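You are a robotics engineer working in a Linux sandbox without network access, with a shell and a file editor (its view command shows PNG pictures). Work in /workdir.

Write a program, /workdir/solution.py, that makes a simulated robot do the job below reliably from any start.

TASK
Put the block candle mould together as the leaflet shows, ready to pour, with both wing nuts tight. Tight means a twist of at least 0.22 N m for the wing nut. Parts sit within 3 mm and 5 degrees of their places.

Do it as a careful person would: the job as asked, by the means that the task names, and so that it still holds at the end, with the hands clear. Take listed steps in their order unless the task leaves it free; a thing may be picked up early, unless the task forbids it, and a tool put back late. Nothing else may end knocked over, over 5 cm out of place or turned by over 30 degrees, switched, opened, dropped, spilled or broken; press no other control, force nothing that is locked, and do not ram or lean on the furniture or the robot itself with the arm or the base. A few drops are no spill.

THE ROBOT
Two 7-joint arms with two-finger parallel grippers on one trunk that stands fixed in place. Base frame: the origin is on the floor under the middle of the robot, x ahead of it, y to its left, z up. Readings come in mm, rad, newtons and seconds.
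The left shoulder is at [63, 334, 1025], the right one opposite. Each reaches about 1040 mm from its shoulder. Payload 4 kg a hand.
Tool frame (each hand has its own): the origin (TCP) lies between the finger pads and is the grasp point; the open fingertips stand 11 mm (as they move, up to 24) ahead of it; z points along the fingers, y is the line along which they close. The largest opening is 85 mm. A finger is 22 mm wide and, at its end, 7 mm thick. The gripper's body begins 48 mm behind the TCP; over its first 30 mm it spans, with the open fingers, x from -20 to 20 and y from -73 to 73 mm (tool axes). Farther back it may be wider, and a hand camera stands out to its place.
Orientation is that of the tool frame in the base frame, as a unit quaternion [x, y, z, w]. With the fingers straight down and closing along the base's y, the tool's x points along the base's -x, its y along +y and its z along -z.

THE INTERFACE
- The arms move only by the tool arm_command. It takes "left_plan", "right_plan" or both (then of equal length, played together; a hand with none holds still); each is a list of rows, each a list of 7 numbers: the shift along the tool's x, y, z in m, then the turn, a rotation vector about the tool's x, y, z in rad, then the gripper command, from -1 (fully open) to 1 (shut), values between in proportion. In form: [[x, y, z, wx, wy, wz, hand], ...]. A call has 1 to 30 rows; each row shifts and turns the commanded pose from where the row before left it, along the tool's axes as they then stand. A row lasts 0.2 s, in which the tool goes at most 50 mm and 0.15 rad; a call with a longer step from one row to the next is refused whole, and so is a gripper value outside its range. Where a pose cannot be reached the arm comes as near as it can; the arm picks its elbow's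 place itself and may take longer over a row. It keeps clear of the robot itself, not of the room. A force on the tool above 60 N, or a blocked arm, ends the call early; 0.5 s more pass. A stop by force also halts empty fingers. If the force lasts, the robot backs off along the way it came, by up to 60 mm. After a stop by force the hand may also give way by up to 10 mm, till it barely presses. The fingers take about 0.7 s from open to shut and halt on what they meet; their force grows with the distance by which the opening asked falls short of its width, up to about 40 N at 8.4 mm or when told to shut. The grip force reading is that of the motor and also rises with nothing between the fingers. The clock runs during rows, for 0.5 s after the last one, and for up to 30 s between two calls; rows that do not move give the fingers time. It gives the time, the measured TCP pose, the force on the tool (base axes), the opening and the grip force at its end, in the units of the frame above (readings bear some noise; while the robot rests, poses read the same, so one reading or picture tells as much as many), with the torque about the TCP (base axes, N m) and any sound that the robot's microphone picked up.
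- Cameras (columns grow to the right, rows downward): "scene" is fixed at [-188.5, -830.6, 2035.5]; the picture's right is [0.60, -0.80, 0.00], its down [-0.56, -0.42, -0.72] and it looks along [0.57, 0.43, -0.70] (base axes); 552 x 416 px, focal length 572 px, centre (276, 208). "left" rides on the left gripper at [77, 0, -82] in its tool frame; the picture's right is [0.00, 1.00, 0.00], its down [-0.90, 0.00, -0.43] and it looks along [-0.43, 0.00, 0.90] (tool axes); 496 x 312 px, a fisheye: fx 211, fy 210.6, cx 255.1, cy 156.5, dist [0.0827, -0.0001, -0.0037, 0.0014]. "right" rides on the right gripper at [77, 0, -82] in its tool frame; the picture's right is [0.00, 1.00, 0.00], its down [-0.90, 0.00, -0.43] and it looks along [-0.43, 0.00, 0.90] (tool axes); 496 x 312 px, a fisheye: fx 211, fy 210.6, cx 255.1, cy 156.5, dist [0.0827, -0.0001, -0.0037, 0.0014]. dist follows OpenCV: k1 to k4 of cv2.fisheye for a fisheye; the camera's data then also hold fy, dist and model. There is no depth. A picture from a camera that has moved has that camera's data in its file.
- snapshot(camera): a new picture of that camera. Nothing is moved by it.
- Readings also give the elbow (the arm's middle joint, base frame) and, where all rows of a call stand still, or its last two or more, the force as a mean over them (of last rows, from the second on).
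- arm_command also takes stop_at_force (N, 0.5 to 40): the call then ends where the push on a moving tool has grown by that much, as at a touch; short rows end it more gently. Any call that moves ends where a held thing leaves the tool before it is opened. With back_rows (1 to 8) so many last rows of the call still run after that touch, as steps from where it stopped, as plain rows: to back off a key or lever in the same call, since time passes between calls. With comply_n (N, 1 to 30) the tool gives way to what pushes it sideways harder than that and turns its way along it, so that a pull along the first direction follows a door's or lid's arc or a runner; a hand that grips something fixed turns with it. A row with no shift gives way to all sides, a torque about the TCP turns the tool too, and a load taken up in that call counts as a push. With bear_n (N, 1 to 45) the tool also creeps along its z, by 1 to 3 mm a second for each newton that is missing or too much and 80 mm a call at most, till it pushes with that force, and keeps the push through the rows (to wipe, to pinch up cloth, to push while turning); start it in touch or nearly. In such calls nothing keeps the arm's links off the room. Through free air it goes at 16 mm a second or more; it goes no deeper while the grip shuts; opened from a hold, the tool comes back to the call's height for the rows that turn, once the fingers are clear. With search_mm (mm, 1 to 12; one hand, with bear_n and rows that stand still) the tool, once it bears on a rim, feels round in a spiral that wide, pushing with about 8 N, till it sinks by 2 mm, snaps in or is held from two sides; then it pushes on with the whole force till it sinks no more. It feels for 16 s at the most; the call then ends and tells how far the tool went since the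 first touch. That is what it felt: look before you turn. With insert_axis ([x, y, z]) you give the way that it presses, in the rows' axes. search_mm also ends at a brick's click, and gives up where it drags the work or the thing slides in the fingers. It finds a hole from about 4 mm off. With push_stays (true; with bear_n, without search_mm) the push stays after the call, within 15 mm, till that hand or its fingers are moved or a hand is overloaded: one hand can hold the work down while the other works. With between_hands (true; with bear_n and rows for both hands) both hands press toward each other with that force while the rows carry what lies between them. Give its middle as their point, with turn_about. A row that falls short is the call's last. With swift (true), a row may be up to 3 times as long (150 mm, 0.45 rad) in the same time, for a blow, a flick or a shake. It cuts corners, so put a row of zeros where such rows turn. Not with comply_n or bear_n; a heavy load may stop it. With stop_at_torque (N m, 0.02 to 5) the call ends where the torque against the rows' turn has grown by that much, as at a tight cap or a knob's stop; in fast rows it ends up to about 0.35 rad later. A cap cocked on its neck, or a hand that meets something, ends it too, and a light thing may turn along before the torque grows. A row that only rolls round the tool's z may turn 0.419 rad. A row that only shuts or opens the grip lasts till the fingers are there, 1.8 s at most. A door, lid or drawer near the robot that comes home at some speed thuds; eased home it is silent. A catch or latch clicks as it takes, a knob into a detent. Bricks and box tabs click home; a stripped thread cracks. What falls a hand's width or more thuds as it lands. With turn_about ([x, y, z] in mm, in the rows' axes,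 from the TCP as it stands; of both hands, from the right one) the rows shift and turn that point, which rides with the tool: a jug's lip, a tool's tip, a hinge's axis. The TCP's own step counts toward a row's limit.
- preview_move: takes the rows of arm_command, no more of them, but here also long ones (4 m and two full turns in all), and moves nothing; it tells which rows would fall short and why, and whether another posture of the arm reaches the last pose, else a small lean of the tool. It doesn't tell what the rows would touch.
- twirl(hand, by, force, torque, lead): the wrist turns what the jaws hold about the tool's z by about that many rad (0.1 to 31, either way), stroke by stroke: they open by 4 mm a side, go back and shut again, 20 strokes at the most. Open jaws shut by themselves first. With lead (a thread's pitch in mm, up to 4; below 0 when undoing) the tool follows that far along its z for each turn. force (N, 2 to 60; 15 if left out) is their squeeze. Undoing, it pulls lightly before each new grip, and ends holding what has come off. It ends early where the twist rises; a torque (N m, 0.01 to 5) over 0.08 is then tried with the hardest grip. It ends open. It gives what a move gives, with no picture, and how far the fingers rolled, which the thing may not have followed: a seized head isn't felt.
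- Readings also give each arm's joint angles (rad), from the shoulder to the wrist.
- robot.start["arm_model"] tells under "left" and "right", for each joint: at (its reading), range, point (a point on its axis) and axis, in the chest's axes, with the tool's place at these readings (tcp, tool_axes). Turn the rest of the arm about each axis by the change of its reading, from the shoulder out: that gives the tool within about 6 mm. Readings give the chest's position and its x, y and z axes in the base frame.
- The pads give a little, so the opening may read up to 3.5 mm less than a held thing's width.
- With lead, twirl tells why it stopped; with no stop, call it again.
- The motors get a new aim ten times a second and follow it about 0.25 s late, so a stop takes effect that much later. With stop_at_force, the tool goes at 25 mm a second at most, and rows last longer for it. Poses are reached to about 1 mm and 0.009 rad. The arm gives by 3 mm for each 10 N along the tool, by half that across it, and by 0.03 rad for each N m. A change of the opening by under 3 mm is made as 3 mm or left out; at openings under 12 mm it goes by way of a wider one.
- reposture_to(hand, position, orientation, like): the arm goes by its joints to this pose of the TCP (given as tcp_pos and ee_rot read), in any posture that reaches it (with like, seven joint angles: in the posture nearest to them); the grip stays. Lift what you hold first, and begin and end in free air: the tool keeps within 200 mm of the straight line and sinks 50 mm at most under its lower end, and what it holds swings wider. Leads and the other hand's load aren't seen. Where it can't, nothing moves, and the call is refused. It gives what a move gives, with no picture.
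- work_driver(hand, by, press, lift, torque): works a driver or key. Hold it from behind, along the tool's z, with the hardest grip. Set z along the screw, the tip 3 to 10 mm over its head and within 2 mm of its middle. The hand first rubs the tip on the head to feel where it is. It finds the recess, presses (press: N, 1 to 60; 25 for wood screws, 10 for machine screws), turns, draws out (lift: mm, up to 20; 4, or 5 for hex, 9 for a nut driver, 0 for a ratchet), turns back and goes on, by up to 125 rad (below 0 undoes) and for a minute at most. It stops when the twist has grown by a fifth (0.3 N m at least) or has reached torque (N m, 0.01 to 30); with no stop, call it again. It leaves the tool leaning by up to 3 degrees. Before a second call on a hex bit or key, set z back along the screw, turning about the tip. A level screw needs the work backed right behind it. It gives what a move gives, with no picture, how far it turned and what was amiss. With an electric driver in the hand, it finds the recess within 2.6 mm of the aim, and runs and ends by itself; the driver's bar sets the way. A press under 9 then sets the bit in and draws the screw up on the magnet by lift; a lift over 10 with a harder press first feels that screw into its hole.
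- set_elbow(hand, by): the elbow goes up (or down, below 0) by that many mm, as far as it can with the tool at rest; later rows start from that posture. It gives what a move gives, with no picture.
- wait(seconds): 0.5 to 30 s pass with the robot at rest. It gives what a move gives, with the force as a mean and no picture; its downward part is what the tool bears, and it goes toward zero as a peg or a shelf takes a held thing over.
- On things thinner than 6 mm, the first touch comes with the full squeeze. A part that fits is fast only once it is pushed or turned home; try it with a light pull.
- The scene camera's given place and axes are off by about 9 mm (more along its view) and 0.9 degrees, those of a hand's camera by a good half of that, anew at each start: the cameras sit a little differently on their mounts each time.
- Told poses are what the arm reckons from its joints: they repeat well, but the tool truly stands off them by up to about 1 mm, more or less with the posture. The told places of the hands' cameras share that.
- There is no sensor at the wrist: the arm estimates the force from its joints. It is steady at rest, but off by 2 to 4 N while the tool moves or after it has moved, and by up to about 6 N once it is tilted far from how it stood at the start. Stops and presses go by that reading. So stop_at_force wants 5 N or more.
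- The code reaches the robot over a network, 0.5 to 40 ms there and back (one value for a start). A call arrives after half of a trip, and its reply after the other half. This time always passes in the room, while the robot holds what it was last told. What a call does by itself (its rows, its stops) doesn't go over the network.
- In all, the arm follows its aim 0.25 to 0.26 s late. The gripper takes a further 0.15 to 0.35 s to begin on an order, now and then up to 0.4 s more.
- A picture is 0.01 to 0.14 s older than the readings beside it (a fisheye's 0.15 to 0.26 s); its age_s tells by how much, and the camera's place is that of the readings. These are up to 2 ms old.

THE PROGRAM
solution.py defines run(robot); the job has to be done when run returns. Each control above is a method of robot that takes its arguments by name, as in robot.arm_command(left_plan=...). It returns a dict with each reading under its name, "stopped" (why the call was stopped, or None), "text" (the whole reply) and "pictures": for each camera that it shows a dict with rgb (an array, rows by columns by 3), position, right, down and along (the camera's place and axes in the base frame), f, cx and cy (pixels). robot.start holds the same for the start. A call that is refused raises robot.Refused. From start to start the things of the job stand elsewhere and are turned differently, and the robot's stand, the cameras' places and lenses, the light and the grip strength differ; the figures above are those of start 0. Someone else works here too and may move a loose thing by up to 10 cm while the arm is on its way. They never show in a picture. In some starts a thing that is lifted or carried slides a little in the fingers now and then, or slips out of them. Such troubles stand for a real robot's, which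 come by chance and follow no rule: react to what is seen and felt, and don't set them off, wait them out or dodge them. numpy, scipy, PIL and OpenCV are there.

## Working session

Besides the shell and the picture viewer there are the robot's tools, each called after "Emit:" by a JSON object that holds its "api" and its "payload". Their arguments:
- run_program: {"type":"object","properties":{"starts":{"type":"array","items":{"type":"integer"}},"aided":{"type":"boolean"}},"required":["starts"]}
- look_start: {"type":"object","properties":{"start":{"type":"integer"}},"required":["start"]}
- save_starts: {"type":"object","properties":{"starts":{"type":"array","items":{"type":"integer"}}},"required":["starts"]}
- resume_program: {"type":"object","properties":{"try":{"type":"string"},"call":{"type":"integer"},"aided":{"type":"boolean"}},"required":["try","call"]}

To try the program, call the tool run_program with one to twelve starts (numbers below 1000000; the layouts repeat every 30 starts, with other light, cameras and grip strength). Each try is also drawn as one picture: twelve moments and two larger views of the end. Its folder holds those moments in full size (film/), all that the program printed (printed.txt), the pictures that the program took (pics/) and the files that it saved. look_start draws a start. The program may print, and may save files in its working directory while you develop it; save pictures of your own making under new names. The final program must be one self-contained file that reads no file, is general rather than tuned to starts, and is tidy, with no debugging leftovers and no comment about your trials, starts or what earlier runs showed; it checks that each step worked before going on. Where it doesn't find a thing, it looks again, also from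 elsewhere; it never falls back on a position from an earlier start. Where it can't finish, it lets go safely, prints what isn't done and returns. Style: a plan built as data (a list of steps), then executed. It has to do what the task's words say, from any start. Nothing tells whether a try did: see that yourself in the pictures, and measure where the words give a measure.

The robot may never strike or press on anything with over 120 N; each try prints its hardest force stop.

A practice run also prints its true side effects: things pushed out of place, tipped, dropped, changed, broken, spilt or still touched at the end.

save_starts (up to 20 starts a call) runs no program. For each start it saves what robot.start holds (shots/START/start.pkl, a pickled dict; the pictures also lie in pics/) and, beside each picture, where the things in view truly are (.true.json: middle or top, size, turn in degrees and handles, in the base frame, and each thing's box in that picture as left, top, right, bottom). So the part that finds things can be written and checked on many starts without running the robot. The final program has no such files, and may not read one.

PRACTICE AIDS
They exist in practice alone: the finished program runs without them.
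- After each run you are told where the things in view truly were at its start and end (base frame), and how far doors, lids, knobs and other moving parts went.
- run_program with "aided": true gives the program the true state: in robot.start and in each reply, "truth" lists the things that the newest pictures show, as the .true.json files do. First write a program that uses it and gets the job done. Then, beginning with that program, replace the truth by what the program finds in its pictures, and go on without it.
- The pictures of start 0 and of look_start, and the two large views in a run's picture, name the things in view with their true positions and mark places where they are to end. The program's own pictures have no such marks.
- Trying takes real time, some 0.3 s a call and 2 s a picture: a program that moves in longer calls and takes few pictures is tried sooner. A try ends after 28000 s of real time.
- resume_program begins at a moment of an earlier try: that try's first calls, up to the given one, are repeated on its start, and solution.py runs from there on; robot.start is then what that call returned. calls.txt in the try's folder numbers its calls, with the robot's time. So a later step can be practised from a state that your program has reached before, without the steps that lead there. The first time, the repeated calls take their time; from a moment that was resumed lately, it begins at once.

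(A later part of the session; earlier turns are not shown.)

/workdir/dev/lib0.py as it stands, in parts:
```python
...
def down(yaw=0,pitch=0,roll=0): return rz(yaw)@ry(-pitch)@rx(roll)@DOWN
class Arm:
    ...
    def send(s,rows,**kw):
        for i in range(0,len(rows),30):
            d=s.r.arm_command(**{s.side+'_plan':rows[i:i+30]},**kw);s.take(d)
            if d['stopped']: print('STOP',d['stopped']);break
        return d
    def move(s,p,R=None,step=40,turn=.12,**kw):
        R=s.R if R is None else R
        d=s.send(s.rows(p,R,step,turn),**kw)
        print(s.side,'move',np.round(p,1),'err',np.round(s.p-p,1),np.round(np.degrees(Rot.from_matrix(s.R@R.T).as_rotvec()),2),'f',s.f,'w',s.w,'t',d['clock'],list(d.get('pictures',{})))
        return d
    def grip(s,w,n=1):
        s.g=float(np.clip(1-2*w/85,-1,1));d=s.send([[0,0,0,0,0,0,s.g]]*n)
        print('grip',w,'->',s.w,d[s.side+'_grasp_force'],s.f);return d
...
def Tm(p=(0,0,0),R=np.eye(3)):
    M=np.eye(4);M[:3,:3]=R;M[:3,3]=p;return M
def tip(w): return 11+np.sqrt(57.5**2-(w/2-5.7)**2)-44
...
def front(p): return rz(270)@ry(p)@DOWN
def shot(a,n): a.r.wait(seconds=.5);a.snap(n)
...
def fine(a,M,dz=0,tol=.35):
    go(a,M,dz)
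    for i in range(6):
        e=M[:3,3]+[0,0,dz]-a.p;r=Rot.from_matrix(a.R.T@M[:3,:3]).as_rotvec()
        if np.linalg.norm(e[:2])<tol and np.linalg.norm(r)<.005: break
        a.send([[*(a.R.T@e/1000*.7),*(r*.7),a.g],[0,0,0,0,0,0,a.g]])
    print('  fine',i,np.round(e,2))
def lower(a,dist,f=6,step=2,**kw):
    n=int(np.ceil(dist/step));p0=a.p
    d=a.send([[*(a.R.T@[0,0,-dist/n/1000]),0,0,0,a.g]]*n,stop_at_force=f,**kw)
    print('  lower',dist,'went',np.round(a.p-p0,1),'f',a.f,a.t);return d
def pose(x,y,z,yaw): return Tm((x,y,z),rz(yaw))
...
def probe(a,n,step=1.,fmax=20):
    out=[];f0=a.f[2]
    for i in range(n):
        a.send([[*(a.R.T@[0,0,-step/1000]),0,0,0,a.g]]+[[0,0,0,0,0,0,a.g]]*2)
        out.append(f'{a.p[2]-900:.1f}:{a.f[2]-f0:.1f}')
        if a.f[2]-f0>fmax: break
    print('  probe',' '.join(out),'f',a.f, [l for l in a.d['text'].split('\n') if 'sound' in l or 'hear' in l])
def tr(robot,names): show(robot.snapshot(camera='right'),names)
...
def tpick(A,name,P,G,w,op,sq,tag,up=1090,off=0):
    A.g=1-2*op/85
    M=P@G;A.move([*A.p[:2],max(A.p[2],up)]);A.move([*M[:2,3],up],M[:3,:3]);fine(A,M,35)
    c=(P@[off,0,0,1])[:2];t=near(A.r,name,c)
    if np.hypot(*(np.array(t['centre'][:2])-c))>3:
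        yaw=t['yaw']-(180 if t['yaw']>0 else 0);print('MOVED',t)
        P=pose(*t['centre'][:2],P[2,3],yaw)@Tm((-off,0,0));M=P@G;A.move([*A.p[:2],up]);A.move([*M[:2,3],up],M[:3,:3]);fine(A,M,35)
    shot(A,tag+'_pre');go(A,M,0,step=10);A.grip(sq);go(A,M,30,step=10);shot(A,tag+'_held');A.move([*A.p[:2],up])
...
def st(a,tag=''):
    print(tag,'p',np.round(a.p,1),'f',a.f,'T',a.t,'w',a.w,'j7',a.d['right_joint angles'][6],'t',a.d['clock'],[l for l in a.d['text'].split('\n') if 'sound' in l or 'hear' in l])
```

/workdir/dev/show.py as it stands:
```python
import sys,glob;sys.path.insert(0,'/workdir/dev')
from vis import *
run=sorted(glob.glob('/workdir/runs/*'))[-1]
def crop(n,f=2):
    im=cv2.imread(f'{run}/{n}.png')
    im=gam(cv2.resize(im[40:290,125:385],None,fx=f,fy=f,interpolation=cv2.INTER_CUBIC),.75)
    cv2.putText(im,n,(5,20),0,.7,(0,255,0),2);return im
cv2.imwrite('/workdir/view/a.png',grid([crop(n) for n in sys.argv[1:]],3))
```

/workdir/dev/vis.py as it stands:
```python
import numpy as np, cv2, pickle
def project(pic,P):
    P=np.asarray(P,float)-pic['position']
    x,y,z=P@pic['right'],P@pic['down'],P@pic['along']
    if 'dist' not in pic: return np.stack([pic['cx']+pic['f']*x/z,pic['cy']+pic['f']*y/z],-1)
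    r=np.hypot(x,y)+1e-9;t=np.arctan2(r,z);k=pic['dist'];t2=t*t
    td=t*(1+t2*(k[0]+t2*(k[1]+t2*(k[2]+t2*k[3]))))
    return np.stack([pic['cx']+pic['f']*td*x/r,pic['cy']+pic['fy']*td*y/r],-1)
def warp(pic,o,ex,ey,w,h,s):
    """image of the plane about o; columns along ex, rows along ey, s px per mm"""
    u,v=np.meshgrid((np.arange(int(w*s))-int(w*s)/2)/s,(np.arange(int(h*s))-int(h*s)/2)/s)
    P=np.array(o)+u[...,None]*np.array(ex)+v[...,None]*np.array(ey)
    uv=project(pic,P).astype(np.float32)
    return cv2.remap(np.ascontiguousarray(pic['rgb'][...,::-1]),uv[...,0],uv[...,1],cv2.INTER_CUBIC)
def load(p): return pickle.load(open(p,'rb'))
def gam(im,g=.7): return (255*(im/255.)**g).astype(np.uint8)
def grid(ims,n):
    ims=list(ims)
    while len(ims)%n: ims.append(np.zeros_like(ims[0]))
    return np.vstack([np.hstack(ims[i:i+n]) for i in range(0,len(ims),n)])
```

Emit:
{"api": "resume_program", "payload": {"try": "012_start4", "call": 441, "aided": true}}

```text
start 4: the program ran to its end; ended at 539 s after 56 calls; force stops 0; side effects: mould nut0 is still touched; picture: runs/013_start4/film.png
truly, at the start (base frame, mm): mould base middle [617.0, -214.0, 967.0], turned -74.0 degrees; mould seal middle [665.0, -46.0, 906.0], turned -88.0 degrees; mould half middle [683.0, 57.0, 945.0], turned -67.0 degrees; mould half middle [569.0, 157.0, 945.0], turned 102.0 degrees; wide clamp band middle [571.0, -14.0, 907.0], turned -107.0 degrees; narrow clamp band middle [558.0, 77.0, 907.0], turned -73.0 degrees; mould bridge middle [577.0, -455.0, 921.0], turned -91.0 degrees; wick pin middle [717.0, -407.0, 968.0], turned -91.0 degrees; filling funnel middle [717.0, -497.0, 963.0], turned -91.0 degrees; wing nut middle [643.0, -411.0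, 918.0], turned -99.0 degrees; wing nut middle [641.0, -501.0, 918.0], turned -83.0 degrees; leaflet middle [826.0, 54.0, 1033.0], turned -90.0 degrees
truly, at the end (base frame, mm): mould base middle [617.0, -213.0, 967.0], turned -75.0 degrees; mould seal middle [664.0, -46.0, 906.0], turned -88.0 degrees; mould half middle [621.0, -227.0, 961.0], turned -75.0 degrees; mould half middle [569.0, 157.0, 945.0], turned 108.0 degrees; wide clamp band middle [616.0, -213.0, 951.0], turned -75.0 degrees; narrow clamp band middle [617.0, -214.0, 985.0], turned -75.0 degrees; mould bridge middle [617.0, -213.0, 1015.0], turned -74.0 degrees; wick pin middle [717.0, -407.0, 968.0], turned -91.0 degrees; filling funnel middle [716.0, -497.0, 963.0], turned -91.0 degrees; wing nut middle [602.0, -157.0, 1031.0], turned -120.0 degrees; wing nut middle [641.0, -500.0, 918.0], turned -83.0 degrees; top black chest drawer middle [649.0, -190.0, 765.0], slid to 0.0 (shut 0.0, open 353.0); leaflet middle [826.0, 54.0, 1033.0], turned -90.0 degrees; fittings rack middle [647.0, -456.0, 922.0], turned -91.0 degrees
truly, parts that move: top black chest drawer slides from 0 (shut) to 353 (open) mm: 0 at the start, 0 to 0 on the way, 0 at the end
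24.0 []
       [('base', [617.0, -213.0, 967.0], -75.0, 900.0), (' nut', [602.0, -157.0, 1031.0], 98.0, 1021.0)]
turn 5 76.4 p [ 602.9 -157.1 1045.3] f [-0.4 -0.6 -1. ] T [ 0.38 -0.07  0.03] w 14.0 j7 0.927 t 524.8 []
       [('base', [617.0, -213.0, 967.0], -75.0, 900.0), (' nut', [602.0, -157.0, 1031.0], 76.0, 1020.0)]
turn 5 53.6 p [ 603.  -157.1 1045.2] f [-0.1 -1.4 -1. ] T [ 0.24 -0.24 -0.1 ] w 14.0 j7 0.646 t 525.6 []
       [('base', [617.0, -213.0, 967.0], -75.0, 900.0), (' nut', [602.0, -157.0, 1031.0], 54.0, 1020.0)]
turn 5 31.4 p [ 602.9 -157.2 1045.2] f [-0.1 -0.1 -1. ] T [ 0.06 -0.12  0.02] w 14.0 j7 0.374 t 526.5 []
       [('base', [617.0, -213.0, 967.0], -75.0, 900.0), (' nut', [602.0, -157.0, 1031.0], 31.0, 1020.0)]
turn 5 8.8 p [ 602.9 -157.2 1045.2] f [-0.2 -1.3  0.3] T [ 0.3   0.07 -0.11] w 14.0 j7 0.093 t 527.3 []
       [('base', [617.0, -213.0, 967.0], -75.0, 900.0), (' nut', [602.0, -157.0, 1031.0], 9.0, 1020.0)]
turn 5 -13.9 p [ 603.  -157.2 1045.1] f [ 0.5 -0.6  0.6] T [ 0.02  0.   -0.08] w 14.0 j7 -0.195 t 528.3 []
       [('base', [617.0, -213.0, 967.0], -75.0, 900.0), (' nut', [602.0, -157.0, 1031.0], -14.0, 1020.0)]
turn 5 -36.4 p [ 602.9 -157.2 1045.1] f [ 0.4 -1.1 -0.4] T [0.03 0.11 0.03] w 14.0 j7 -0.543 t 529.2 []
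       [('base', [617.0, -213.0, 967.0], -75.0, 900.0), (' nut', [602.0, -157.0, 1031.0], -36.0, 1020.0)]
turn 5 -58.9 p [ 602.8 -157.2 1045. ] f [ 0.2 -1.9 -0.2] T [0.33 0.02 0.15] w 14.0 j7 -0.901 t 530.1 []
       [('base', [617.0, -213.0, 967.0], -75.0, 900.0), (' nut', [602.0, -157.0, 1031.0], -59.0, 1020.0)]
grip 44 -> 44.0 0.2 [ 0.1 -1.6  0.1]
grip 0 -> 14.0 37.6 [ 0.4 -1.3 -0.2]
turn 6 98.8 p [ 602.8 -157.4 1044.5] f [ 0.3 -1.6  1.8] T [0.22 0.01 0.06] w 14.0 j7 1.189 t 536.6 []
       [('base', [617.0, -213.0, 967.0], -75.0, 900.0), (' nut', [602.0, -157.0, 1031.0], -81.0, 1020.0)]
turn 6 76.5 p [ 602.8 -156.9 1044.6] f [-0.1 -0.3 -0.2] T [ 0.11 -0.35  0.27] w 14.3 j7 0.911 t 537.4 []
       [('base', [617.0, -213.0, 967.0], -75.0, 900.0), (' nut', [602.0, -157.0, 1031.0], -97.0, 1020.0)]
turn 6 54.3 p [ 602.8 -157.3 1044.6] f [ 0.6 -0.3 -0.8] T [ 0.   -0.07  0.31] w 14.8 j7 0.641 t 538.2 []
       [('base', [617.0, -213.0, 967.0], -75.0, 900.0), (' nut', [602.0, -157.0, 1031.0], -99.0, 1020.0)]
turn 6 32.0 p [ 602.8 -157.3 1044.6] f [-1.  -1.5  0.7] T [ 0.33 -0.12  0.76] w 15.1 j7 0.367 t 539.0 []
       [('base', [617.0, -213.0, 967.0], -75.0, 900.0), (' nut', [602.0, -157.0, 1031.0], -120.0, 1020.0)]
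```

```bash
cd /workdir; tail -1 runs/013_start4/calls.txt
cat > dev/e11.py <<'E'
def yaw(A): return np.degrees(np.arctan2(A.R[1,0],A.R[0,0]))
def tl(robot):
    t=robot.snapshot(camera='right')['truth']
    print('      ',[(x['name'][-4:],x['centre'],x['yaw'],x['foot_top_z'][0]) for x in t if x['name']=='mould base' or ('nut' in x['name'] and x['centre'][2]>1000)])
    return [x for x in t if x['name']=='mould base'][0]['yaw']
def run(robot):
    A=Arm(robot,'right');A.g=1
    shot(A,'tight');y0=tl(robot)
    for i in range(16):
        d=A.send([[0,0,0,0,0,.1,A.g]]+[[0,0,0,0,0,0,A.g]]*3);st(A,'turn %d %.1f'%(i,yaw(A)))
        extra=[l for l in d['text'].split('\n') if not l.startswith(('left','right','chest','clock'))]
        if extra: print(extra)
        y=tl(robot)
        if abs(y-y0)>12: break
E
cat dev/lib0.py dev/e11.py > solution.py
```

```text
497 539.0 s snapshot
```

Emit:
{"api": "resume_program", "payload": {"try": "013_start4", "call": 497, "aided": true}}

```text
start 4: the program ran to its end; ended at 552 s after 21 calls; force stops 0; side effects: mould nut0 is still touched; picture: runs/014_start4/film.png
truly, at the start (base frame, mm): mould base middle [617.0, -214.0, 967.0], turned -74.0 degrees; mould seal middle [665.0, -46.0, 906.0], turned -88.0 degrees; mould half middle [683.0, 57.0, 945.0], turned -67.0 degrees; mould half middle [569.0, 157.0, 945.0], turned 102.0 degrees; wide clamp band middle [571.0, -14.0, 907.0], turned -107.0 degrees; narrow clamp band middle [558.0, 77.0, 907.0], turned -73.0 degrees; mould bridge middle [577.0, -455.0, 921.0], turned -91.0 degrees; wick pin middle [717.0, -407.0, 968.0], turned -91.0 degrees; filling funnel middle [717.0, -497.0, 963.0], turned -91.0 degrees; wing nut middle [643.0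, -411.0, 918.0], turned -99.0 degrees; wing nut middle [641.0, -501.0, 918.0], turned -83.0 degrees; leaflet middle [826.0, 54.0, 1033.0], turned -90.0 degrees
truly, at the end (base frame, mm): mould base middle [606.0, -219.0, 967.0], turned -88.0 degrees; mould seal middle [664.0, -46.0, 906.0], turned -88.0 degrees; mould half middle [606.0, -233.0, 961.0], turned -87.0 degrees; mould half middle [569.0, 157.0, 945.0], turned 108.0 degrees; wide clamp band middle [605.0, -219.0, 951.0], turned -87.0 degrees; narrow clamp band middle [605.0, -219.0, 985.0], turned -87.0 degrees; mould bridge middle [605.0, -219.0, 1015.0], turned -88.0 degrees; wick pin middle [717.0, -407.0, 968.0], turned -91.0 degrees; filling funnel middle [716.0, -497.0, 963.0], turned -91.0 degrees; wing nut middle [603.0, -161.0, 1031.0], turned -170.0 degrees; wing nut middle [641.0, -500.0, 918.0], turned -83.0 degrees; top black chest drawer middle [649.0, -190.0, 765.0], slid to 0.0 (shut 0.0, open 353.0); leaflet middle [826.0, 54.0, 1033.0], turned -90.0 degrees; fittings rack middle [647.0, -456.0, 922.0], turned -91.0 degrees
truly, parts that move: top black chest drawer slides from 0 (shut) to 353 (open) mm: 0 at the start, 0 to 0 on the way, 0 at the end
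       [('base', [617.0, -213.0, 967.0], -75.0, 900.0), (' nut', [602.0, -157.0, 1031.0], -120.0, 1020.0)]
turn 0 26.3 p [ 602.7 -157.  1044.6] f [ 0.9 -1.1 -0.8] T [-0.15 -0.13  0.73] w 15.7 j7 0.272 t 541.4 []
       [('base', [617.0, -213.0, 967.0], -75.0, 900.0), (' nut', [602.0, -157.0, 1031.0], -125.0, 1020.0)]
turn 1 21.1 p [ 602.8 -156.9 1044.6] f [-1.6 -0.9  0.3] T [0.   0.08 0.69] w 15.7 j7 0.185 t 542.8 []
       [('base', [617.0, -213.0, 967.0], -75.0, 900.0), (' nut', [602.0, -157.0, 1031.0], -130.0, 1020.0)]
turn 2 15.3 p [ 602.8 -156.8 1044.6] f [ 1.8 -0.4 -1.1] T [-0.31  0.22  0.88] w 15.7 j7 0.091 t 544.1 []
       [('base', [617.0, -213.0, 967.0], -75.0, 900.0), (' nut', [602.0, -157.0, 1031.0], -136.0, 1020.0)]
turn 3 9.9 p [ 602.9 -156.6 1044.6] f [ 0.  -1.9  0.4] T [ 0.41 -0.43  0.91] w 16.0 j7 0.0 t 545.5 []
       [('base', [617.0, -213.0, 967.0], -75.0, 900.0), (' nut', [602.0, -157.0, 1031.0], -141.0, 1020.0)]
turn 4 4.1 p [ 602.9 -156.6 1044.6] f [ 2.9 -0.2  0.2] T [ 0.44 -0.31  0.76] w 16.0 j7 -0.093 t 546.8 []
       [('base', [617.0, -213.0, 967.0], -75.0, 900.0), (' nut', [602.0, -157.0, 1031.0], -146.0, 1020.0)]
turn 5 -1.5 p [ 603.1 -157.1 1044.6] f [4.3 1.6 1.7] T [-0.26  0.33  0.89] w 16.0 j7 -0.182 t 548.1 []
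       [('base', [616.0, -214.0, 967.0], -76.0, 900.0), (' nut', [602.0, -157.0, 1031.0], -152.0, 1020.0)]
turn 6 -7.3 p [ 603.7 -158.5 1044.7] f [ 5.3 -1.1  1.1] T [-0.09  0.2   0.61] w 16.0 j7 -0.276 t 549.4 []
       [('base', [614.0, -216.0, 967.0], -79.0, 900.0), (' nut', [603.0, -159.0, 1031.0], -158.0, 1020.0)]
turn 7 -13.6 p [ 603.7 -160.6 1044.5] f [ 3.7 -4.3  2.2] T [-0.12  0.43  0.55] w 16.0 j7 -0.372 t 550.8 []
       [('base', [610.0, -219.0, 967.0], -83.0, 900.0), (' nut', [603.0, -161.0, 1031.0], -164.0, 1020.0)]
turn 8 -19.3 p [ 603.8 -160.8 1044.5] f [ 5.3 -5.7 -0.2] T [0.17 0.03 0.59] w 16.0 j7 -0.464 t 552.1 []
       [('base', [606.0, -219.0, 967.0], -88.0, 900.0), (' nut', [603.0, -161.0, 1031.0], -170.0, 1020.0)]
```

```bash
cd /workdir
cat > dev/e12.py <<'E'
B2=pose(617.4,-213.7,900,-74.6)
def poke(A,M,off,depth=6,f=5):
    fine(A,Tm(B2[:3,:3]@[off[0],off[1],0])@M,2,tol=.3);p0=A.p.copy()
    d=A.send([[*(A.R.T@[0,0,-.001]),0,0,0,A.g]]*int(depth+2),stop_at_force=f)
    print('POKE',off,'at',np.round(B2[:3,:3].T@(p0-M[:3,3]),2),'to',np.round(B2[:3,:3].T@(A.p-M[:3,3]),2),A.f,'STOP' if d['stopped'] else 'in')
    return d['stopped'] is None
def run(robot):
    A=Arm(robot,'right');A.grip(44);A.move(A.p+[0,0,40]);A.move([560,-300,1150],down(180))
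    R=front(25);G=Tm(np.array([0,0,113-8])-R@[0,0,tip(11)-10],R)
    tpick(A,'pin',pose(717,-407,912,-91),G,11,26,0,'pin',1100)
    M=B2@Tm((0,0,120))@G
    A.move([*A.p[:2],1110]);A.move([640,-330,1170]);A.move([*M[:2,3],1170],M[:3,:3]);fine(A,M,12);shot(A,'pin_over');fine(A,M,3);shot(A,'pin_near');tr(robot,['pin'])
    for off in [(0,0),(1,0),(-1,0),(0,1),(0,-1),(2,0),(-2,0),(0,2),(0,-2)]:
        ok=poke(A,M,off);shot(A,'pin_%d_%d'%off);tr(robot,['pin']);A.move(A.p+[0,0,M[2,3]+3-A.p[2]])
E
cat dev/lib0.py dev/e12.py > solution.py
```

```text
(no output)
```

Emit:
{"api": "resume_program", "payload": {"try": "013_start4", "call": 497, "aided": true}}

```text
start 4: the program ran to its end; ended at 661 s after 145 calls; force stops 0; side effects: mould pin is still touched; picture: runs/015_start4/film.png
truly, at the start (base frame, mm): mould base middle [617.0, -214.0, 967.0], turned -74.0 degrees; mould seal middle [665.0, -46.0, 906.0], turned -88.0 degrees; mould half middle [683.0, 57.0, 945.0], turned -67.0 degrees; mould half middle [569.0, 157.0, 945.0], turned 102.0 degrees; wide clamp band middle [571.0, -14.0, 907.0], turned -107.0 degrees; narrow clamp band middle [558.0, 77.0, 907.0], turned -73.0 degrees; mould bridge middle [577.0, -455.0, 921.0], turned -91.0 degrees; wick pin middle [717.0, -407.0, 968.0], turned -91.0 degrees; filling funnel middle [717.0, -497.0, 963.0], turned -91.0 degrees; wing nut middle [643.0, -411.0, 918.0], turned -99.0 degrees; wing nut middle [641.0, -501.0, 918.0], turned -83.0 degrees; leaflet middle [826.0, 54.0, 1033.0], turned -90.0 degrees
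truly, at the end (base frame, mm): mould base middle [617.0, -213.0, 967.0], turned -75.0 degrees; mould seal middle [664.0, -46.0, 906.0], turned -88.0 degrees; mould half middle [621.0, -227.0, 961.0], turned -75.0 degrees; mould half middle [569.0, 157.0, 945.0], turned 108.0 degrees; wide clamp band middle [616.0, -213.0, 951.0], turned -75.0 degrees; narrow clamp band middle [617.0, -214.0, 985.0], turned -75.0 degrees; mould bridge middle [617.0, -213.0, 1015.0], turned -74.0 degrees; wick pin middle [615.0, -214.0, 1080.0], turned -74.0 degrees; filling funnel middle [716.0, -497.0, 963.0], turned -91.0 degrees; wing nut middle [602.0, -157.0, 1031.0], turned -120.0 degrees; wing nut middle [641.0, -501.0, 918.0], turned -83.0 degrees; fittings rack middle [647.0, -456.0, 922.0], turned -91.0 degrees; leaflet middle [826.0, 54.0, 1033.0], turned -90.0 degrees; top black chest drawer middle [649.0, -190.0, 765.0], slid to 0.0 (shut 0.0, open 353.0)
truly, parts that move: top black chest drawer slides from 0 (shut) to 353 (open) mm: 0 at the start, 0 to 0 on the way, 0 at the end
 f [ 1.2 -1.2 -0.7] w 10.9 t 611.6 []
right move [ 610.5 -215.6 1140.1] err [ 0.3 -0.1 -0.2] [-0.06  0.4   0.03] f [ 0.9 -1.4 -0.3] w 10.9 t 612.3 []
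  fine 5 [-0.17  0.31 -0.06]
POKE (0, -1) at [ 0.32 -1.01  2.16] to [ 0.08 -0.74 -5.34] [ 1.7 -0.7  1.3] in
   TRUE wick pin [617.0, -214.0, 1071.0] -74.0 0 [1015.0, 1128.0]
right move [ 610.8 -215.6 1141.1] err [-0.2  0.  -0.4] [-0.24  0.08 -0.05] f [ 1.1 -0.5  0.5] w 10.9 t 621.7 []
right move [ 612.  -217.3 1140.1] err [ 0.3 -0.2  0.7] [ 0.27 -0.15 -0.04] f [0.8 0.  0.7] w 10.9 t 622.4 []
  fine 5 [ 0.22 -0.16 -0.06]
STOP stopped in row 8 (right hand): the force on the tool changed by as much as was asked; the commanded pose now lies on the row's line, as far along as the tool got
POKE (2, 0) at [ 1.89 -0.2   2.16] to [ 1.88 -0.61 -0.04] [0.3 0.  2.4] STOP
   TRUE wick pin [618.0, -216.0, 1077.0] -74.0 1 [1020.0, 1133.0]
right move [ 611.4 -217.3 1141.1] err [ 0.6  0.  -0.8] [-0.14 -0.02  0.09] f [ 0.8 -1.1  1.7] w 10.9 t 631.7 []
right move [ 611.  -213.4 1140.1] err [ 0.4 -0.1  0.5] [ 0.12 -0.05  0.05] f [ 0.6 -0.6  1.3] w 10.9 t 632.4 []
  fine 5 [-0.64 -0.1   0.64]
POKE (-2, 0) at [-1.53 -0.19  1.66] to [-1.36  0.07 -5.24] [ 1.5 -0.2  1.2] in
   TRUE wick pin [617.0, -213.0, 1071.0] -74.0 0 [1015.0, 1128.0]
right move [ 611.2 -214.  1141.1] err [-0.2 -0.1  0.1] [0. 0. 0.] f [ 0.9 -0.2  1.2] w 10.9 t 641.8 []
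right move [ 613.4 -214.8 1140.1] err [-0.1  0.9 -0.6] [0.08 0.19 0.04] f [ 0.  -0.1  1.2] w 10.9 t 642.5 []
  fine 5 [ 0.02 -0.3   0.84]
STOP stopped in row 7 (right hand): the force on the tool changed by as much as was asked; the commanded pose now lies on the row's line, as far along as the tool got
POKE (0, 2) at [-0.29  2.06  1.16] to [-0.07  2.1  -0.14] [ 1.  -1.   0.8] STOP
   TRUE wick pin [619.0, -213.0, 1077.0] -74.0 0 [1020.0, 1133.0]
right move [ 613.5 -214.7 1141.1] err [-0.3  0.2 -0.2] [-0.01 -0.11  0.11] f [ 1.6 -0.8 -0.1] w 10.9 t 650.8 []
right move [ 609.6 -215.9 1140.1] err [0.5 0.1 0.4] [-0.22 -0.1  -0.02] f [ 1.  -1.1  0.5] w 10.9 t 651.6 []
  fine 5 [0.46 0.34 0.04]
STOP stopped in row 7 (right hand): the force on the tool changed by as much as was asked; the commanded pose now lies on the row's line, as far along as the tool got
POKE (0, -2) at [ 0.36 -2.37  1.86] to [-0.2  -2.12 -0.24] [ 0.1 -0.2  1.9] STOP
   TRUE wick pin [615.0, -214.0, 1077.0] -74.0 0 [1020.0, 1133.0]
right move [ 609.4 -215.7 1141.1] err [ 0.  -0.2 -0.2] [0. 0. 0.] f [ 0.5 -0.1  0.6] w 10.9 t 660.7 []
```

```bash
cd /workdir; grep -E "POKE|TRUE|grip" runs/015_start4/printed.txt; python3 - <<'E'
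import sys;sys.path.insert(0,'dev')
from vis import *
ims=[]
for n in ['pin_pre','pin_held','pin_over','pin_near','pin_0_0','pin_2_0','pin_0_2','pin_0_-2']:
    im=cv2.imread('runs/015_start4/'+n+'.png')
    im=gam(cv2.resize(im[140:260,210:280],None,fx=6,fy=6,interpolation=cv2.INTER_CUBIC),.8);cv2.putText(im,n,(5,20),0,.6,(0,255,0),2);ims.append(im)
cv2.imwrite('view/a.png',grid(ims,4))
E
```

```text
grip 44 -> 44.0 0.0 [-0.7 -0.2 -0.6]
grip 0 -> 10.9 37.3 [ 1.  -1.1 -0.7]
   TRUE wick pin [617.0, -214.0, 1079.0] -75.0 0 [1023.0, 1136.0]
POKE (0, 0) at [0.22 0.15 1.66] to [-0.03 -0.4  -6.34] [ 1.1  0.7 -0.1] in
   TRUE wick pin [617.0, -214.0, 1070.0] -75.0 0 [1014.0, 1127.0]
POKE (1, 0) at [ 0.93 -0.66  2.16] to [ 0.96 -0.57 -0.14] [ 0.9 -1.8  0.7] STOP
   TRUE wick pin [617.0, -215.0, 1077.0] -75.0 0 [1020.0, 1133.0]
POKE (-1, 0) at [-1.04  0.09  1.46] to [-0.94  0.47 -6.34] [ 0.2 -2.3 -0.8] in
   TRUE wick pin [618.0, -213.0, 1071.0] -74.0 0 [1014.0, 1127.0]
POKE (0, 1) at [0.16 1.83 1.76] to [ 0.42  1.24 -0.14] [ 0.4 -0.6 -0.7] STOP
   TRUE wick pin [619.0, -214.0, 1077.0] -74.0 0 [1020.0, 1133.0]
POKE (0, -1) at [ 0.32 -1.01  2.16] to [ 0.08 -0.74 -5.34] [ 1.7 -0.7  1.3] in
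   TRUE wick pin [617.0, -214.0, 1071.0] -74.0 0 [1015.0, 1128.0]
POKE (2, 0) at [ 1.89 -0.2   2.16] to [ 1.88 -0.61 -0.04] [0.3 0.  2.4] STOP
   TRUE wick pin [618.0, -216.0, 1077.0] -74.0 1 [1020.0, 1133.0]
POKE (-2, 0) at [-1.53 -0.19  1.66] to [-1.36  0.07 -5.24] [ 1.5 -0.2  1.2] in
   TRUE wick pin [617.0, -213.0, 1071.0] -74.0 0 [1015.0, 1128.0]
POKE (0, 2) at [-0.29  2.06  1.16] to [-0.07  2.1  -0.14] [ 1.  -1.   0.8] STOP
   TRUE wick pin [619.0, -213.0, 1077.0] -74.0 0 [1020.0, 1133.0]
POKE (0, -2) at [ 0.36 -2.37  1.86] to [-0.2  -2.12 -0.24] [ 0.1 -0.2  1.9] STOP
   TRUE wick pin [615.0, -214.0, 1077.0] -74.0 0 [1020.0, 1133.0]
```

View /workdir/view/a.png

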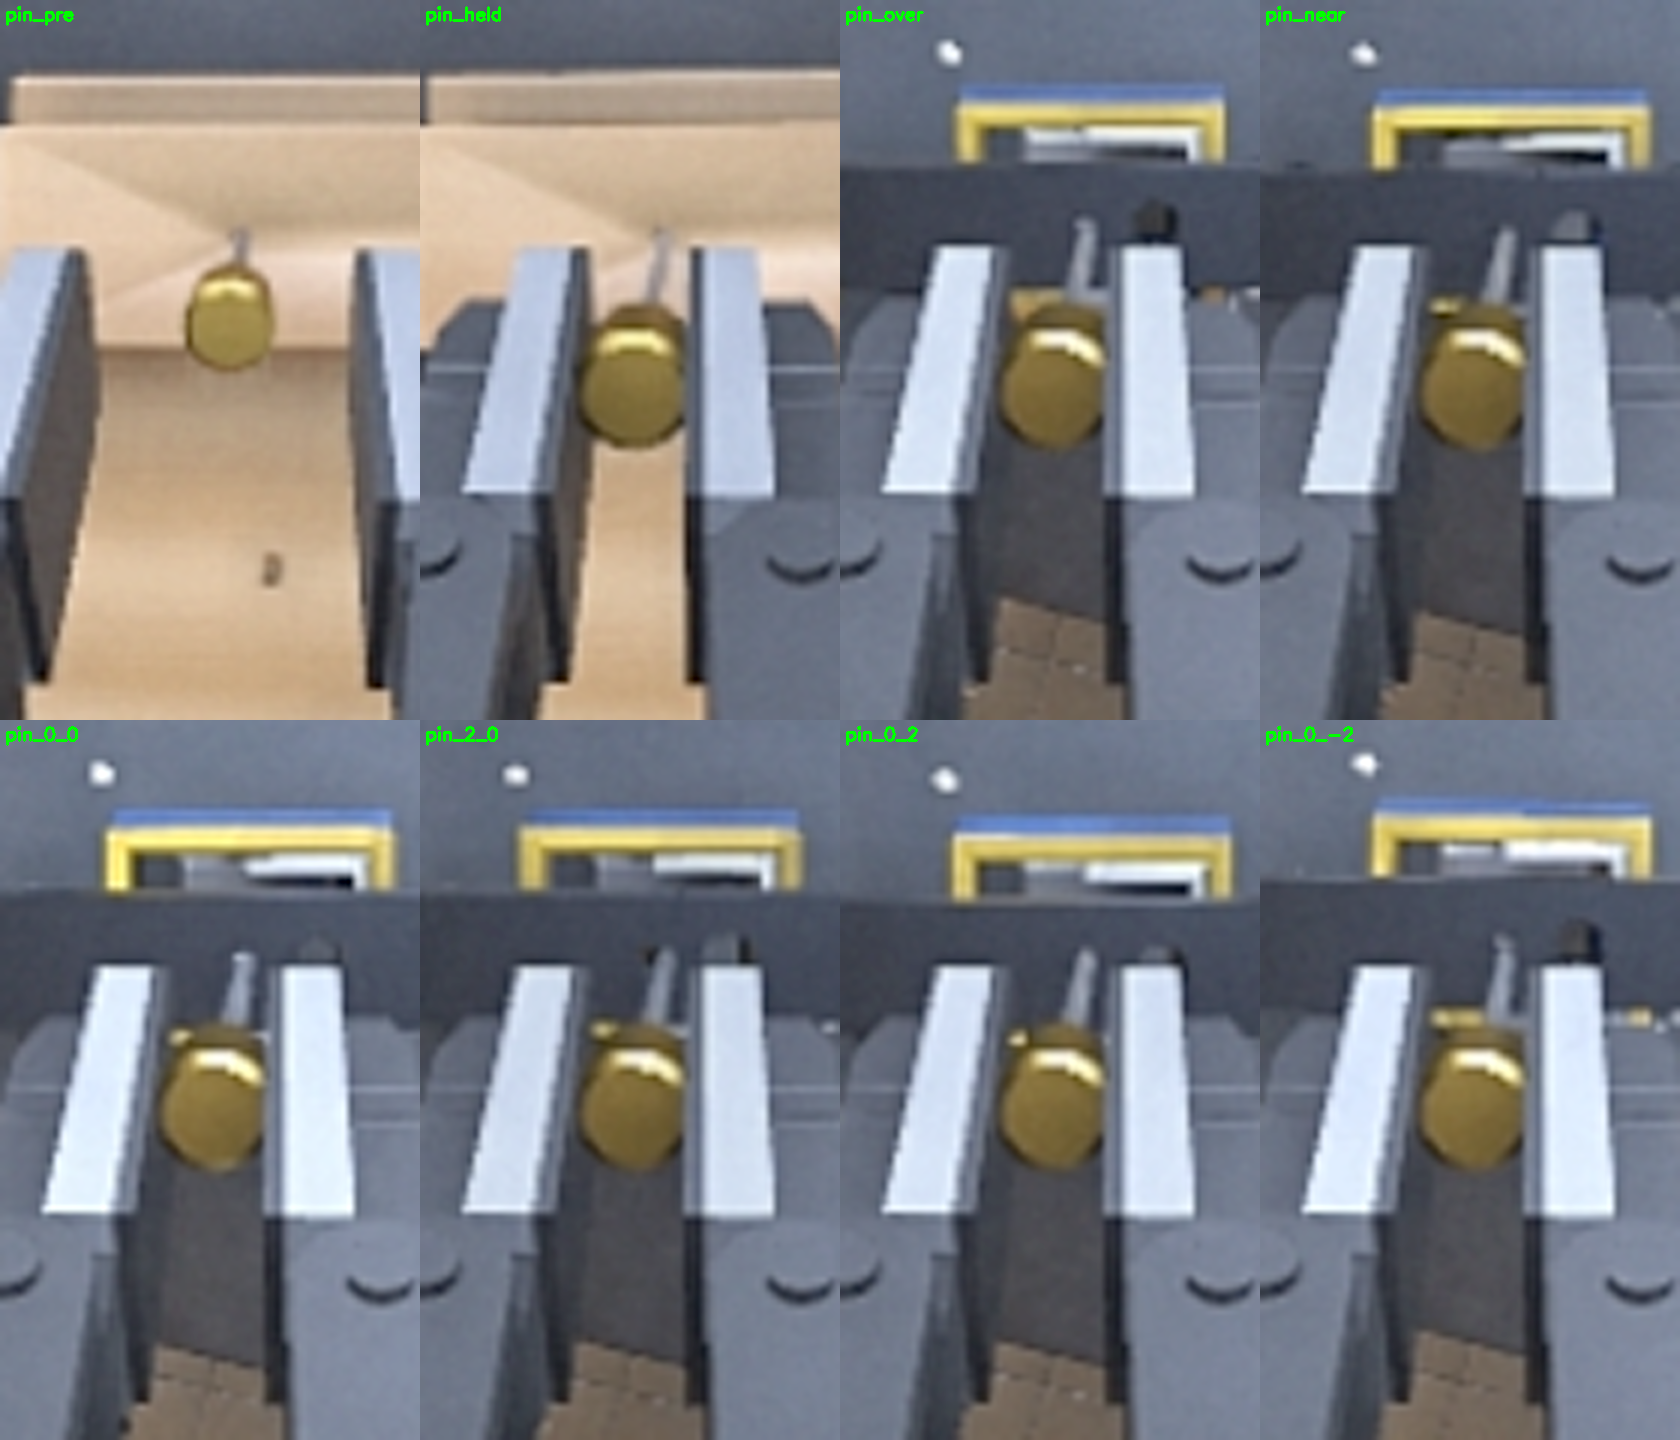

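```bash
cd /workdir; tail -1 runs/015_start4/calls.txt
cat > dev/e13.py <<'E'
B2=pose(617.4,-213.7,900,-74.6)
def poke(A,M,off,depth=6,f=5):
    fine(A,Tm(B2[:3,:3]@[off[0],off[1],0])@M,2,tol=.3);p0=A.p.copy()
    d=A.send([[*(A.R.T@[0,0,-.001]),0,0,0,A.g]]*int(depth+2),stop_at_force=f)
    print('POKE',off,'at',np.round(B2[:3,:3].T@(p0-M[:3,3]),2),'to',np.round(B2[:3,:3].T@(A.p-M[:3,3]),2),A.f,'STOP' if d['stopped'] else 'in')
    return d['stopped'] is None
def run(robot):
    A=Arm(robot,'right');A.g=1
    R=front(25);G=Tm(np.array([0,0,113-8])-R@[0,0,tip(11)-10],R)
    M=B2@Tm((0,0,120))@G
    poke(A,M,(-.6,-.3));lower(A,70,6,4);tr(robot,['pin']);print('seated at',M[2,3]-900-97);probe(A,16,1.5,6);tr(robot,['pin']);shot(A,'pin_down');A.grip(24);tr(robot,['pin']);A.move(A.p+[0,0,40]);shot(A,'pin_done');tr(robot,['pin'])
    R=front(20);G=Tm(np.array([0,0,62])-R@[0,0,tip(44)-10],R)
    tpick(A,'funnel',pose(716.5,-497,930,-91),G,44,60,30,'funnel',1100)
    M=B2@Tm((13.3,0,120))@G
    A.move([640,-330,1130]);A.move([*M[:2,3],1130],M[:3,:3]);fine(A,M,12);shot(A,'funnel_over');tr(robot,['funnel'])
    for off in [(0,0),(1.5,0),(0,1.5),(0,-1.5),(2.5,0),(0,2.5),(0,-2.5),(0,0)]:
        ok=poke(A,M,off);tr(robot,['funnel']);A.move(A.p+[0,0,M[2,3]+3-A.p[2]])
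    poke(A,M,(0,0));print('seated at',M[2,3]-900-14);probe(A,10,1.5,5);shot(A,'funnel_down');A.grip(56);A.move(A.p+[0,0,40]);shot(A,'funnel_done');tr(robot,['funnel','pin'])
E
cat dev/lib0.py dev/e13.py > solution.py
```

```text
642 660.7 s arm_command
```

Emit:
{"api": "resume_program", "payload": {"try": "015_start4", "call": 642, "aided": true}}

```text
start 4: the program ran to its end; ended at 786 s after 135 calls; force stops 0; side effects: none; picture: runs/016_start4/film.png
truly, at the start (base frame, mm): mould base middle [617.0, -214.0, 967.0], turned -74.0 degrees; mould seal middle [665.0, -46.0, 906.0], turned -88.0 degrees; mould half middle [683.0, 57.0, 945.0], turned -67.0 degrees; mould half middle [569.0, 157.0, 945.0], turned 102.0 degrees; wide clamp band middle [571.0, -14.0, 907.0], turned -107.0 degrees; narrow clamp band middle [558.0, 77.0, 907.0], turned -73.0 degrees; mould bridge middle [577.0, -455.0, 921.0], turned -91.0 degrees; wick pin middle [717.0, -407.0, 968.0], turned -91.0 degrees; filling funnel middle [717.0, -497.0, 963.0], turned -91.0 degrees; wing nut middle [643.0, -411.0, 918.0], turned -99.0 degrees; wing nut middle [641.0, -501.0, 918.0], turned -83.0 degrees; leaflet middle [826.0, 54.0, 1033.0], turned -90.0 degrees
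truly, at the end (base frame, mm): mould base middle [617.0, -213.0, 967.0], turned -75.0 degrees; mould seal middle [664.0, -46.0, 906.0], turned -88.0 degrees; mould half middle [621.0, -227.0, 961.0], turned -75.0 degrees; mould half middle [569.0, 157.0, 945.0], turned 108.0 degrees; wide clamp band middle [616.0, -213.0, 951.0], turned -75.0 degrees; narrow clamp band middle [617.0, -214.0, 985.0], turned -75.0 degrees; mould bridge middle [617.0, -213.0, 1015.0], turned -74.0 degrees; wick pin middle [617.0, -213.0, 980.0], turned -74.0 degrees; filling funnel middle [621.0, -226.0, 1040.0], turned -74.0 degrees; wing nut middle [602.0, -157.0, 1031.0], turned -120.0 degrees; wing nut middle [641.0, -501.0, 918.0], turned -83.0 degrees; fittings rack middle [647.0, -456.0, 922.0], turned -91.0 degrees; top black chest drawer middle [649.0, -190.0, 765.0], slid to 0.0 (shut 0.0, open 353.0); leaflet middle [826.0, 54.0, 1033.0], turned -90.0 degrees; block candle middle [860.0, -550.0, 944.0], turned -76.0 degrees
truly, parts that move: top black chest drawer slides from 0 (shut) to 353 (open) mm: 0 at the start, 0 to 0 on the way, 0 at the end
manded pose now lies on the row's line, as far along as the tool got
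POKE (2.5, 0) at [ 2.47 -0.71  2.09] to [ 2.49 -1.03  0.59] [0.6 0.2 0.4] STOP
   TRUE filling funnel [621.0, -230.0, 1054.0] -75.0 1 [1020.0, 1087.0]
right move [ 616.6 -230.3 1096.4] err [ 0.4 -0.2 -0.6] [ 0.01 -0.11 -0.  ] f [ 0.5  0.2 -0.3] w 44.5 t 751.5 []
right move [ 619.3 -227.  1095.4] err [ 0.1  0.3 -0.1] [-0.04 -0.11  0.11] f [-0.3 -0.3 -0.1] w 44.5 t 752.2 []
  fine 0 [-0.06 -0.26  0.11]
STOP stopped in row 8 (right hand): the force on the tool changed by as much as was asked; the commanded pose now lies on the row's line, as far along as the tool got
POKE (0, 2.5) at [-0.24  2.63  1.89] to [-0.11  2.7   0.59] [-0.3 -0.4  0.5] STOP
   TRUE filling funnel [623.0, -226.0, 1054.0] -74.0 1 [1020.0, 1087.0]
right move [ 619.5 -226.8 1096.4] err [-0.1  0.  -0.7] [0. 0. 0.] f [ 0.2 -0.7  0.1] w 44.5 t 755.0 []
right move [ 614.5 -228.3 1095.4] err [-0.3 -0.   0.9] [0.15 0.37 0.05] f [ 1.4 -0.5 -0.1] w 44.5 t 755.8 []
  fine 5 [-0.28  0.21  0.61]
STOP stopped in row 7 (right hand): the force on the tool changed by as much as was asked; the commanded pose now lies on the row's line, as far along as the tool got
POKE (0, -2.5) at [-0.89 -2.38  2.59] to [-0.75 -2.62  0.39] [ 0.6 -1.2  0.2] STOP
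   TRUE filling funnel [618.0, -227.0, 1054.0] -74.0 0 [1020.0, 1087.0]
right move [ 614.2 -227.6 1096.4] err [ 0.1 -0.2 -0.6] [0. 0. 0.] f [ 0.8 -1.2 -0.6] w 44.5 t 764.1 []
right move [ 616.9 -227.6 1095.4] err [ 0.1 -0.5  0.5] [-0.03 -0.22 -0.47] f [ 1.2 -1.6  0.1] w 44.5 t 764.8 []
  fine 1 [ 0.13  0.17 -0.49]
POKE (0, 0) at [ 0.13 -0.17  2.49] to [-0.49  0.21 -5.41] [ 0.9 -0.2  0.9] in
   TRUE filling funnel [621.0, -226.0, 1048.0] -74.0 1 [1014.0, 1082.0]
right move [ 617.  -227.1 1096.4] err [ 0.  -0.4  0.8] [-0.1  -0.13 -0.02] f [ 1.  -0.8  0.2] w 44.5 t 768.6 []
right move [ 616.9 -227.6 1095.4] err [-0.   0.5 -1. ] [0.02 0.49 0.01] f [ 1.7 -0.8  0.8] w 44.5 t 769.3 []
  fine 1 [-0.07 -0.13 -0.69]
POKE (0, 0) at [-0.1   0.1   2.69] to [-0.2   0.13 -5.11] [-0.3  0.3  1.3] in
seated at 179.4090647467808
  probe 186.5:0.3 185.2:-0.6 183.8:0.5 182.0:0.3 181.6:0.6 179.9:1.4 179.9:2.9 179.9:5.7 f [-1.  0.  7.] []
grip 56 -> 56.8 0.1 [ 0.9 -1.7  0.9]
right move [ 617.4 -227.4 1119.9] err [ 0.4 -0.5 -3.4] [-0.44 -0.29  0.03] f [ 1.4 -1.3 -1.4] w 56.8 t 784.5 []
   TRUE wick pin [617.0, -213.0, 980.0] -74.0 0 [923.0, 1036.0]
   TRUE filling funnel [621.0, -226.0, 1040.0] -74.0 0 [1006.0, 1073.0]
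```

```bash
cd /workdir; grep -E "POKE|TRUE|grip|probe|lower|seated" runs/016_start4/printed.txt | head -30; python3 dev/show.py pin_down pin_done funnel_pre funnel_held funnel_over funnel_done
```

```text
POKE (-0.6, -0.3) at [-0.74 -0.31  1.46] to [-0.53  0.05 -5.74] [ 0.4 -0.8 -0.1] in
  lower 70 went [ -0.1  -0.4 -70.4] f [ 0.6 -0.3  0.6] [ 0.05 -0.01  0.11]
   TRUE wick pin [617.0, -213.0, 1001.0] -75.0 0 [944.0, 1057.0]
seated at 141.14114767358683
  probe 160.8:0.0 158.6:-0.1 157.6:-0.3 156.1:-0.6 154.6:-0.6 153.2:-0.1 151.6:-0.2 150.2:-0.6 148.0:-0.3 146.9:0.1 146.8:2.2 146.8:5.1 146.8:6.5 f [-0.3 -1.1  7.1] []
   TRUE wick pin [618.0, -213.0, 986.0] -75.0 0 [929.0, 1042.0]
grip 24 -> 24.4 0.1 [ 0.5 -1.3  0.6]
   TRUE wick pin [617.0, -213.0, 980.0] -74.0 0 [923.0, 1036.0]
   TRUE wick pin [617.0, -213.0, 980.0] -74.0 0 [923.0, 1036.0]
grip 30 -> 44.5 37.6 [ 0.4 -1.8 -0.3]
   TRUE filling funnel [620.0, -227.0, 1065.0] -74.0 0 [1031.0, 1098.0]
POKE (0, 0) at [ 0.38 -0.03  0.79] to [-0.5   0.52 -6.11] [ 0.5  1.3 -0.1] in
   TRUE filling funnel [621.0, -226.0, 1047.0] -74.0 0 [1014.0, 1081.0]
POKE (1.5, 0) at [1.74 0.01 1.99] to [1.67 0.13 0.49] [ 0.  -1.   0.5] STOP
   TRUE filling funnel [621.0, -229.0, 1054.0] -74.0 0 [1020.0, 1087.0]
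POKE (0, 1.5) at [-0.48  1.35  2.59] to [-0.26  0.66 -5.31] [1.3 0.3 1.2] in
   TRUE filling funnel [621.0, -226.0, 1048.0] -74.0 0 [1014.0, 1081.0]
POKE (0, -1.5) at [-0.02 -1.48  2.79] to [-0.56 -0.81 -4.81] [3.6 1.3 1.6] in
   TRUE filling funnel [620.0, -227.0, 1048.0] -74.0 1 [1015.0, 1082.0]
POKE (2.5, 0) at [ 2.47 -0.71  2.09] to [ 2.49 -1.03  0.59] [0.6 0.2 0.4] STOP
   TRUE filling funnel [621.0, -230.0, 1054.0] -75.0 1 [1020.0, 1087.0]
POKE (0, 2.5) at [-0.24  2.63  1.89] to [-0.11  2.7   0.59] [-0.3 -0.4  0.5] STOP
   TRUE filling funnel [623.0, -226.0, 1054.0] -74.0 1 [1020.0, 1087.0]
POKE (0, -2.5) at [-0.89 -2.38  2.59] to [-0.75 -2.62  0.39] [ 0.6 -1.2  0.2] STOP
   TRUE filling funnel [618.0, -227.0, 1054.0] -74.0 0 [1020.0, 1087.0]
POKE (0, 0) at [ 0.13 -0.17  2.49] to [-0.49  0.21 -5.41] [ 0.9 -0.2  0.9] in
   TRUE filling funnel [621.0, -226.0, 1048.0] -74.0 1 [1014.0, 1082.0]
POKE (0, 0) at [-0.1   0.1   2.69] to [-0.2   0.13 -5.11] [-0.3  0.3  1.3] in
seated at 179.4090647467808
  probe 186.5:0.3 185.2:-0.6 183.8:0.5 182.0:0.3 181.6:0.6 179.9:1.4 179.9:2.9 179.9:5.7 f [-1.  0.  7.] []
```

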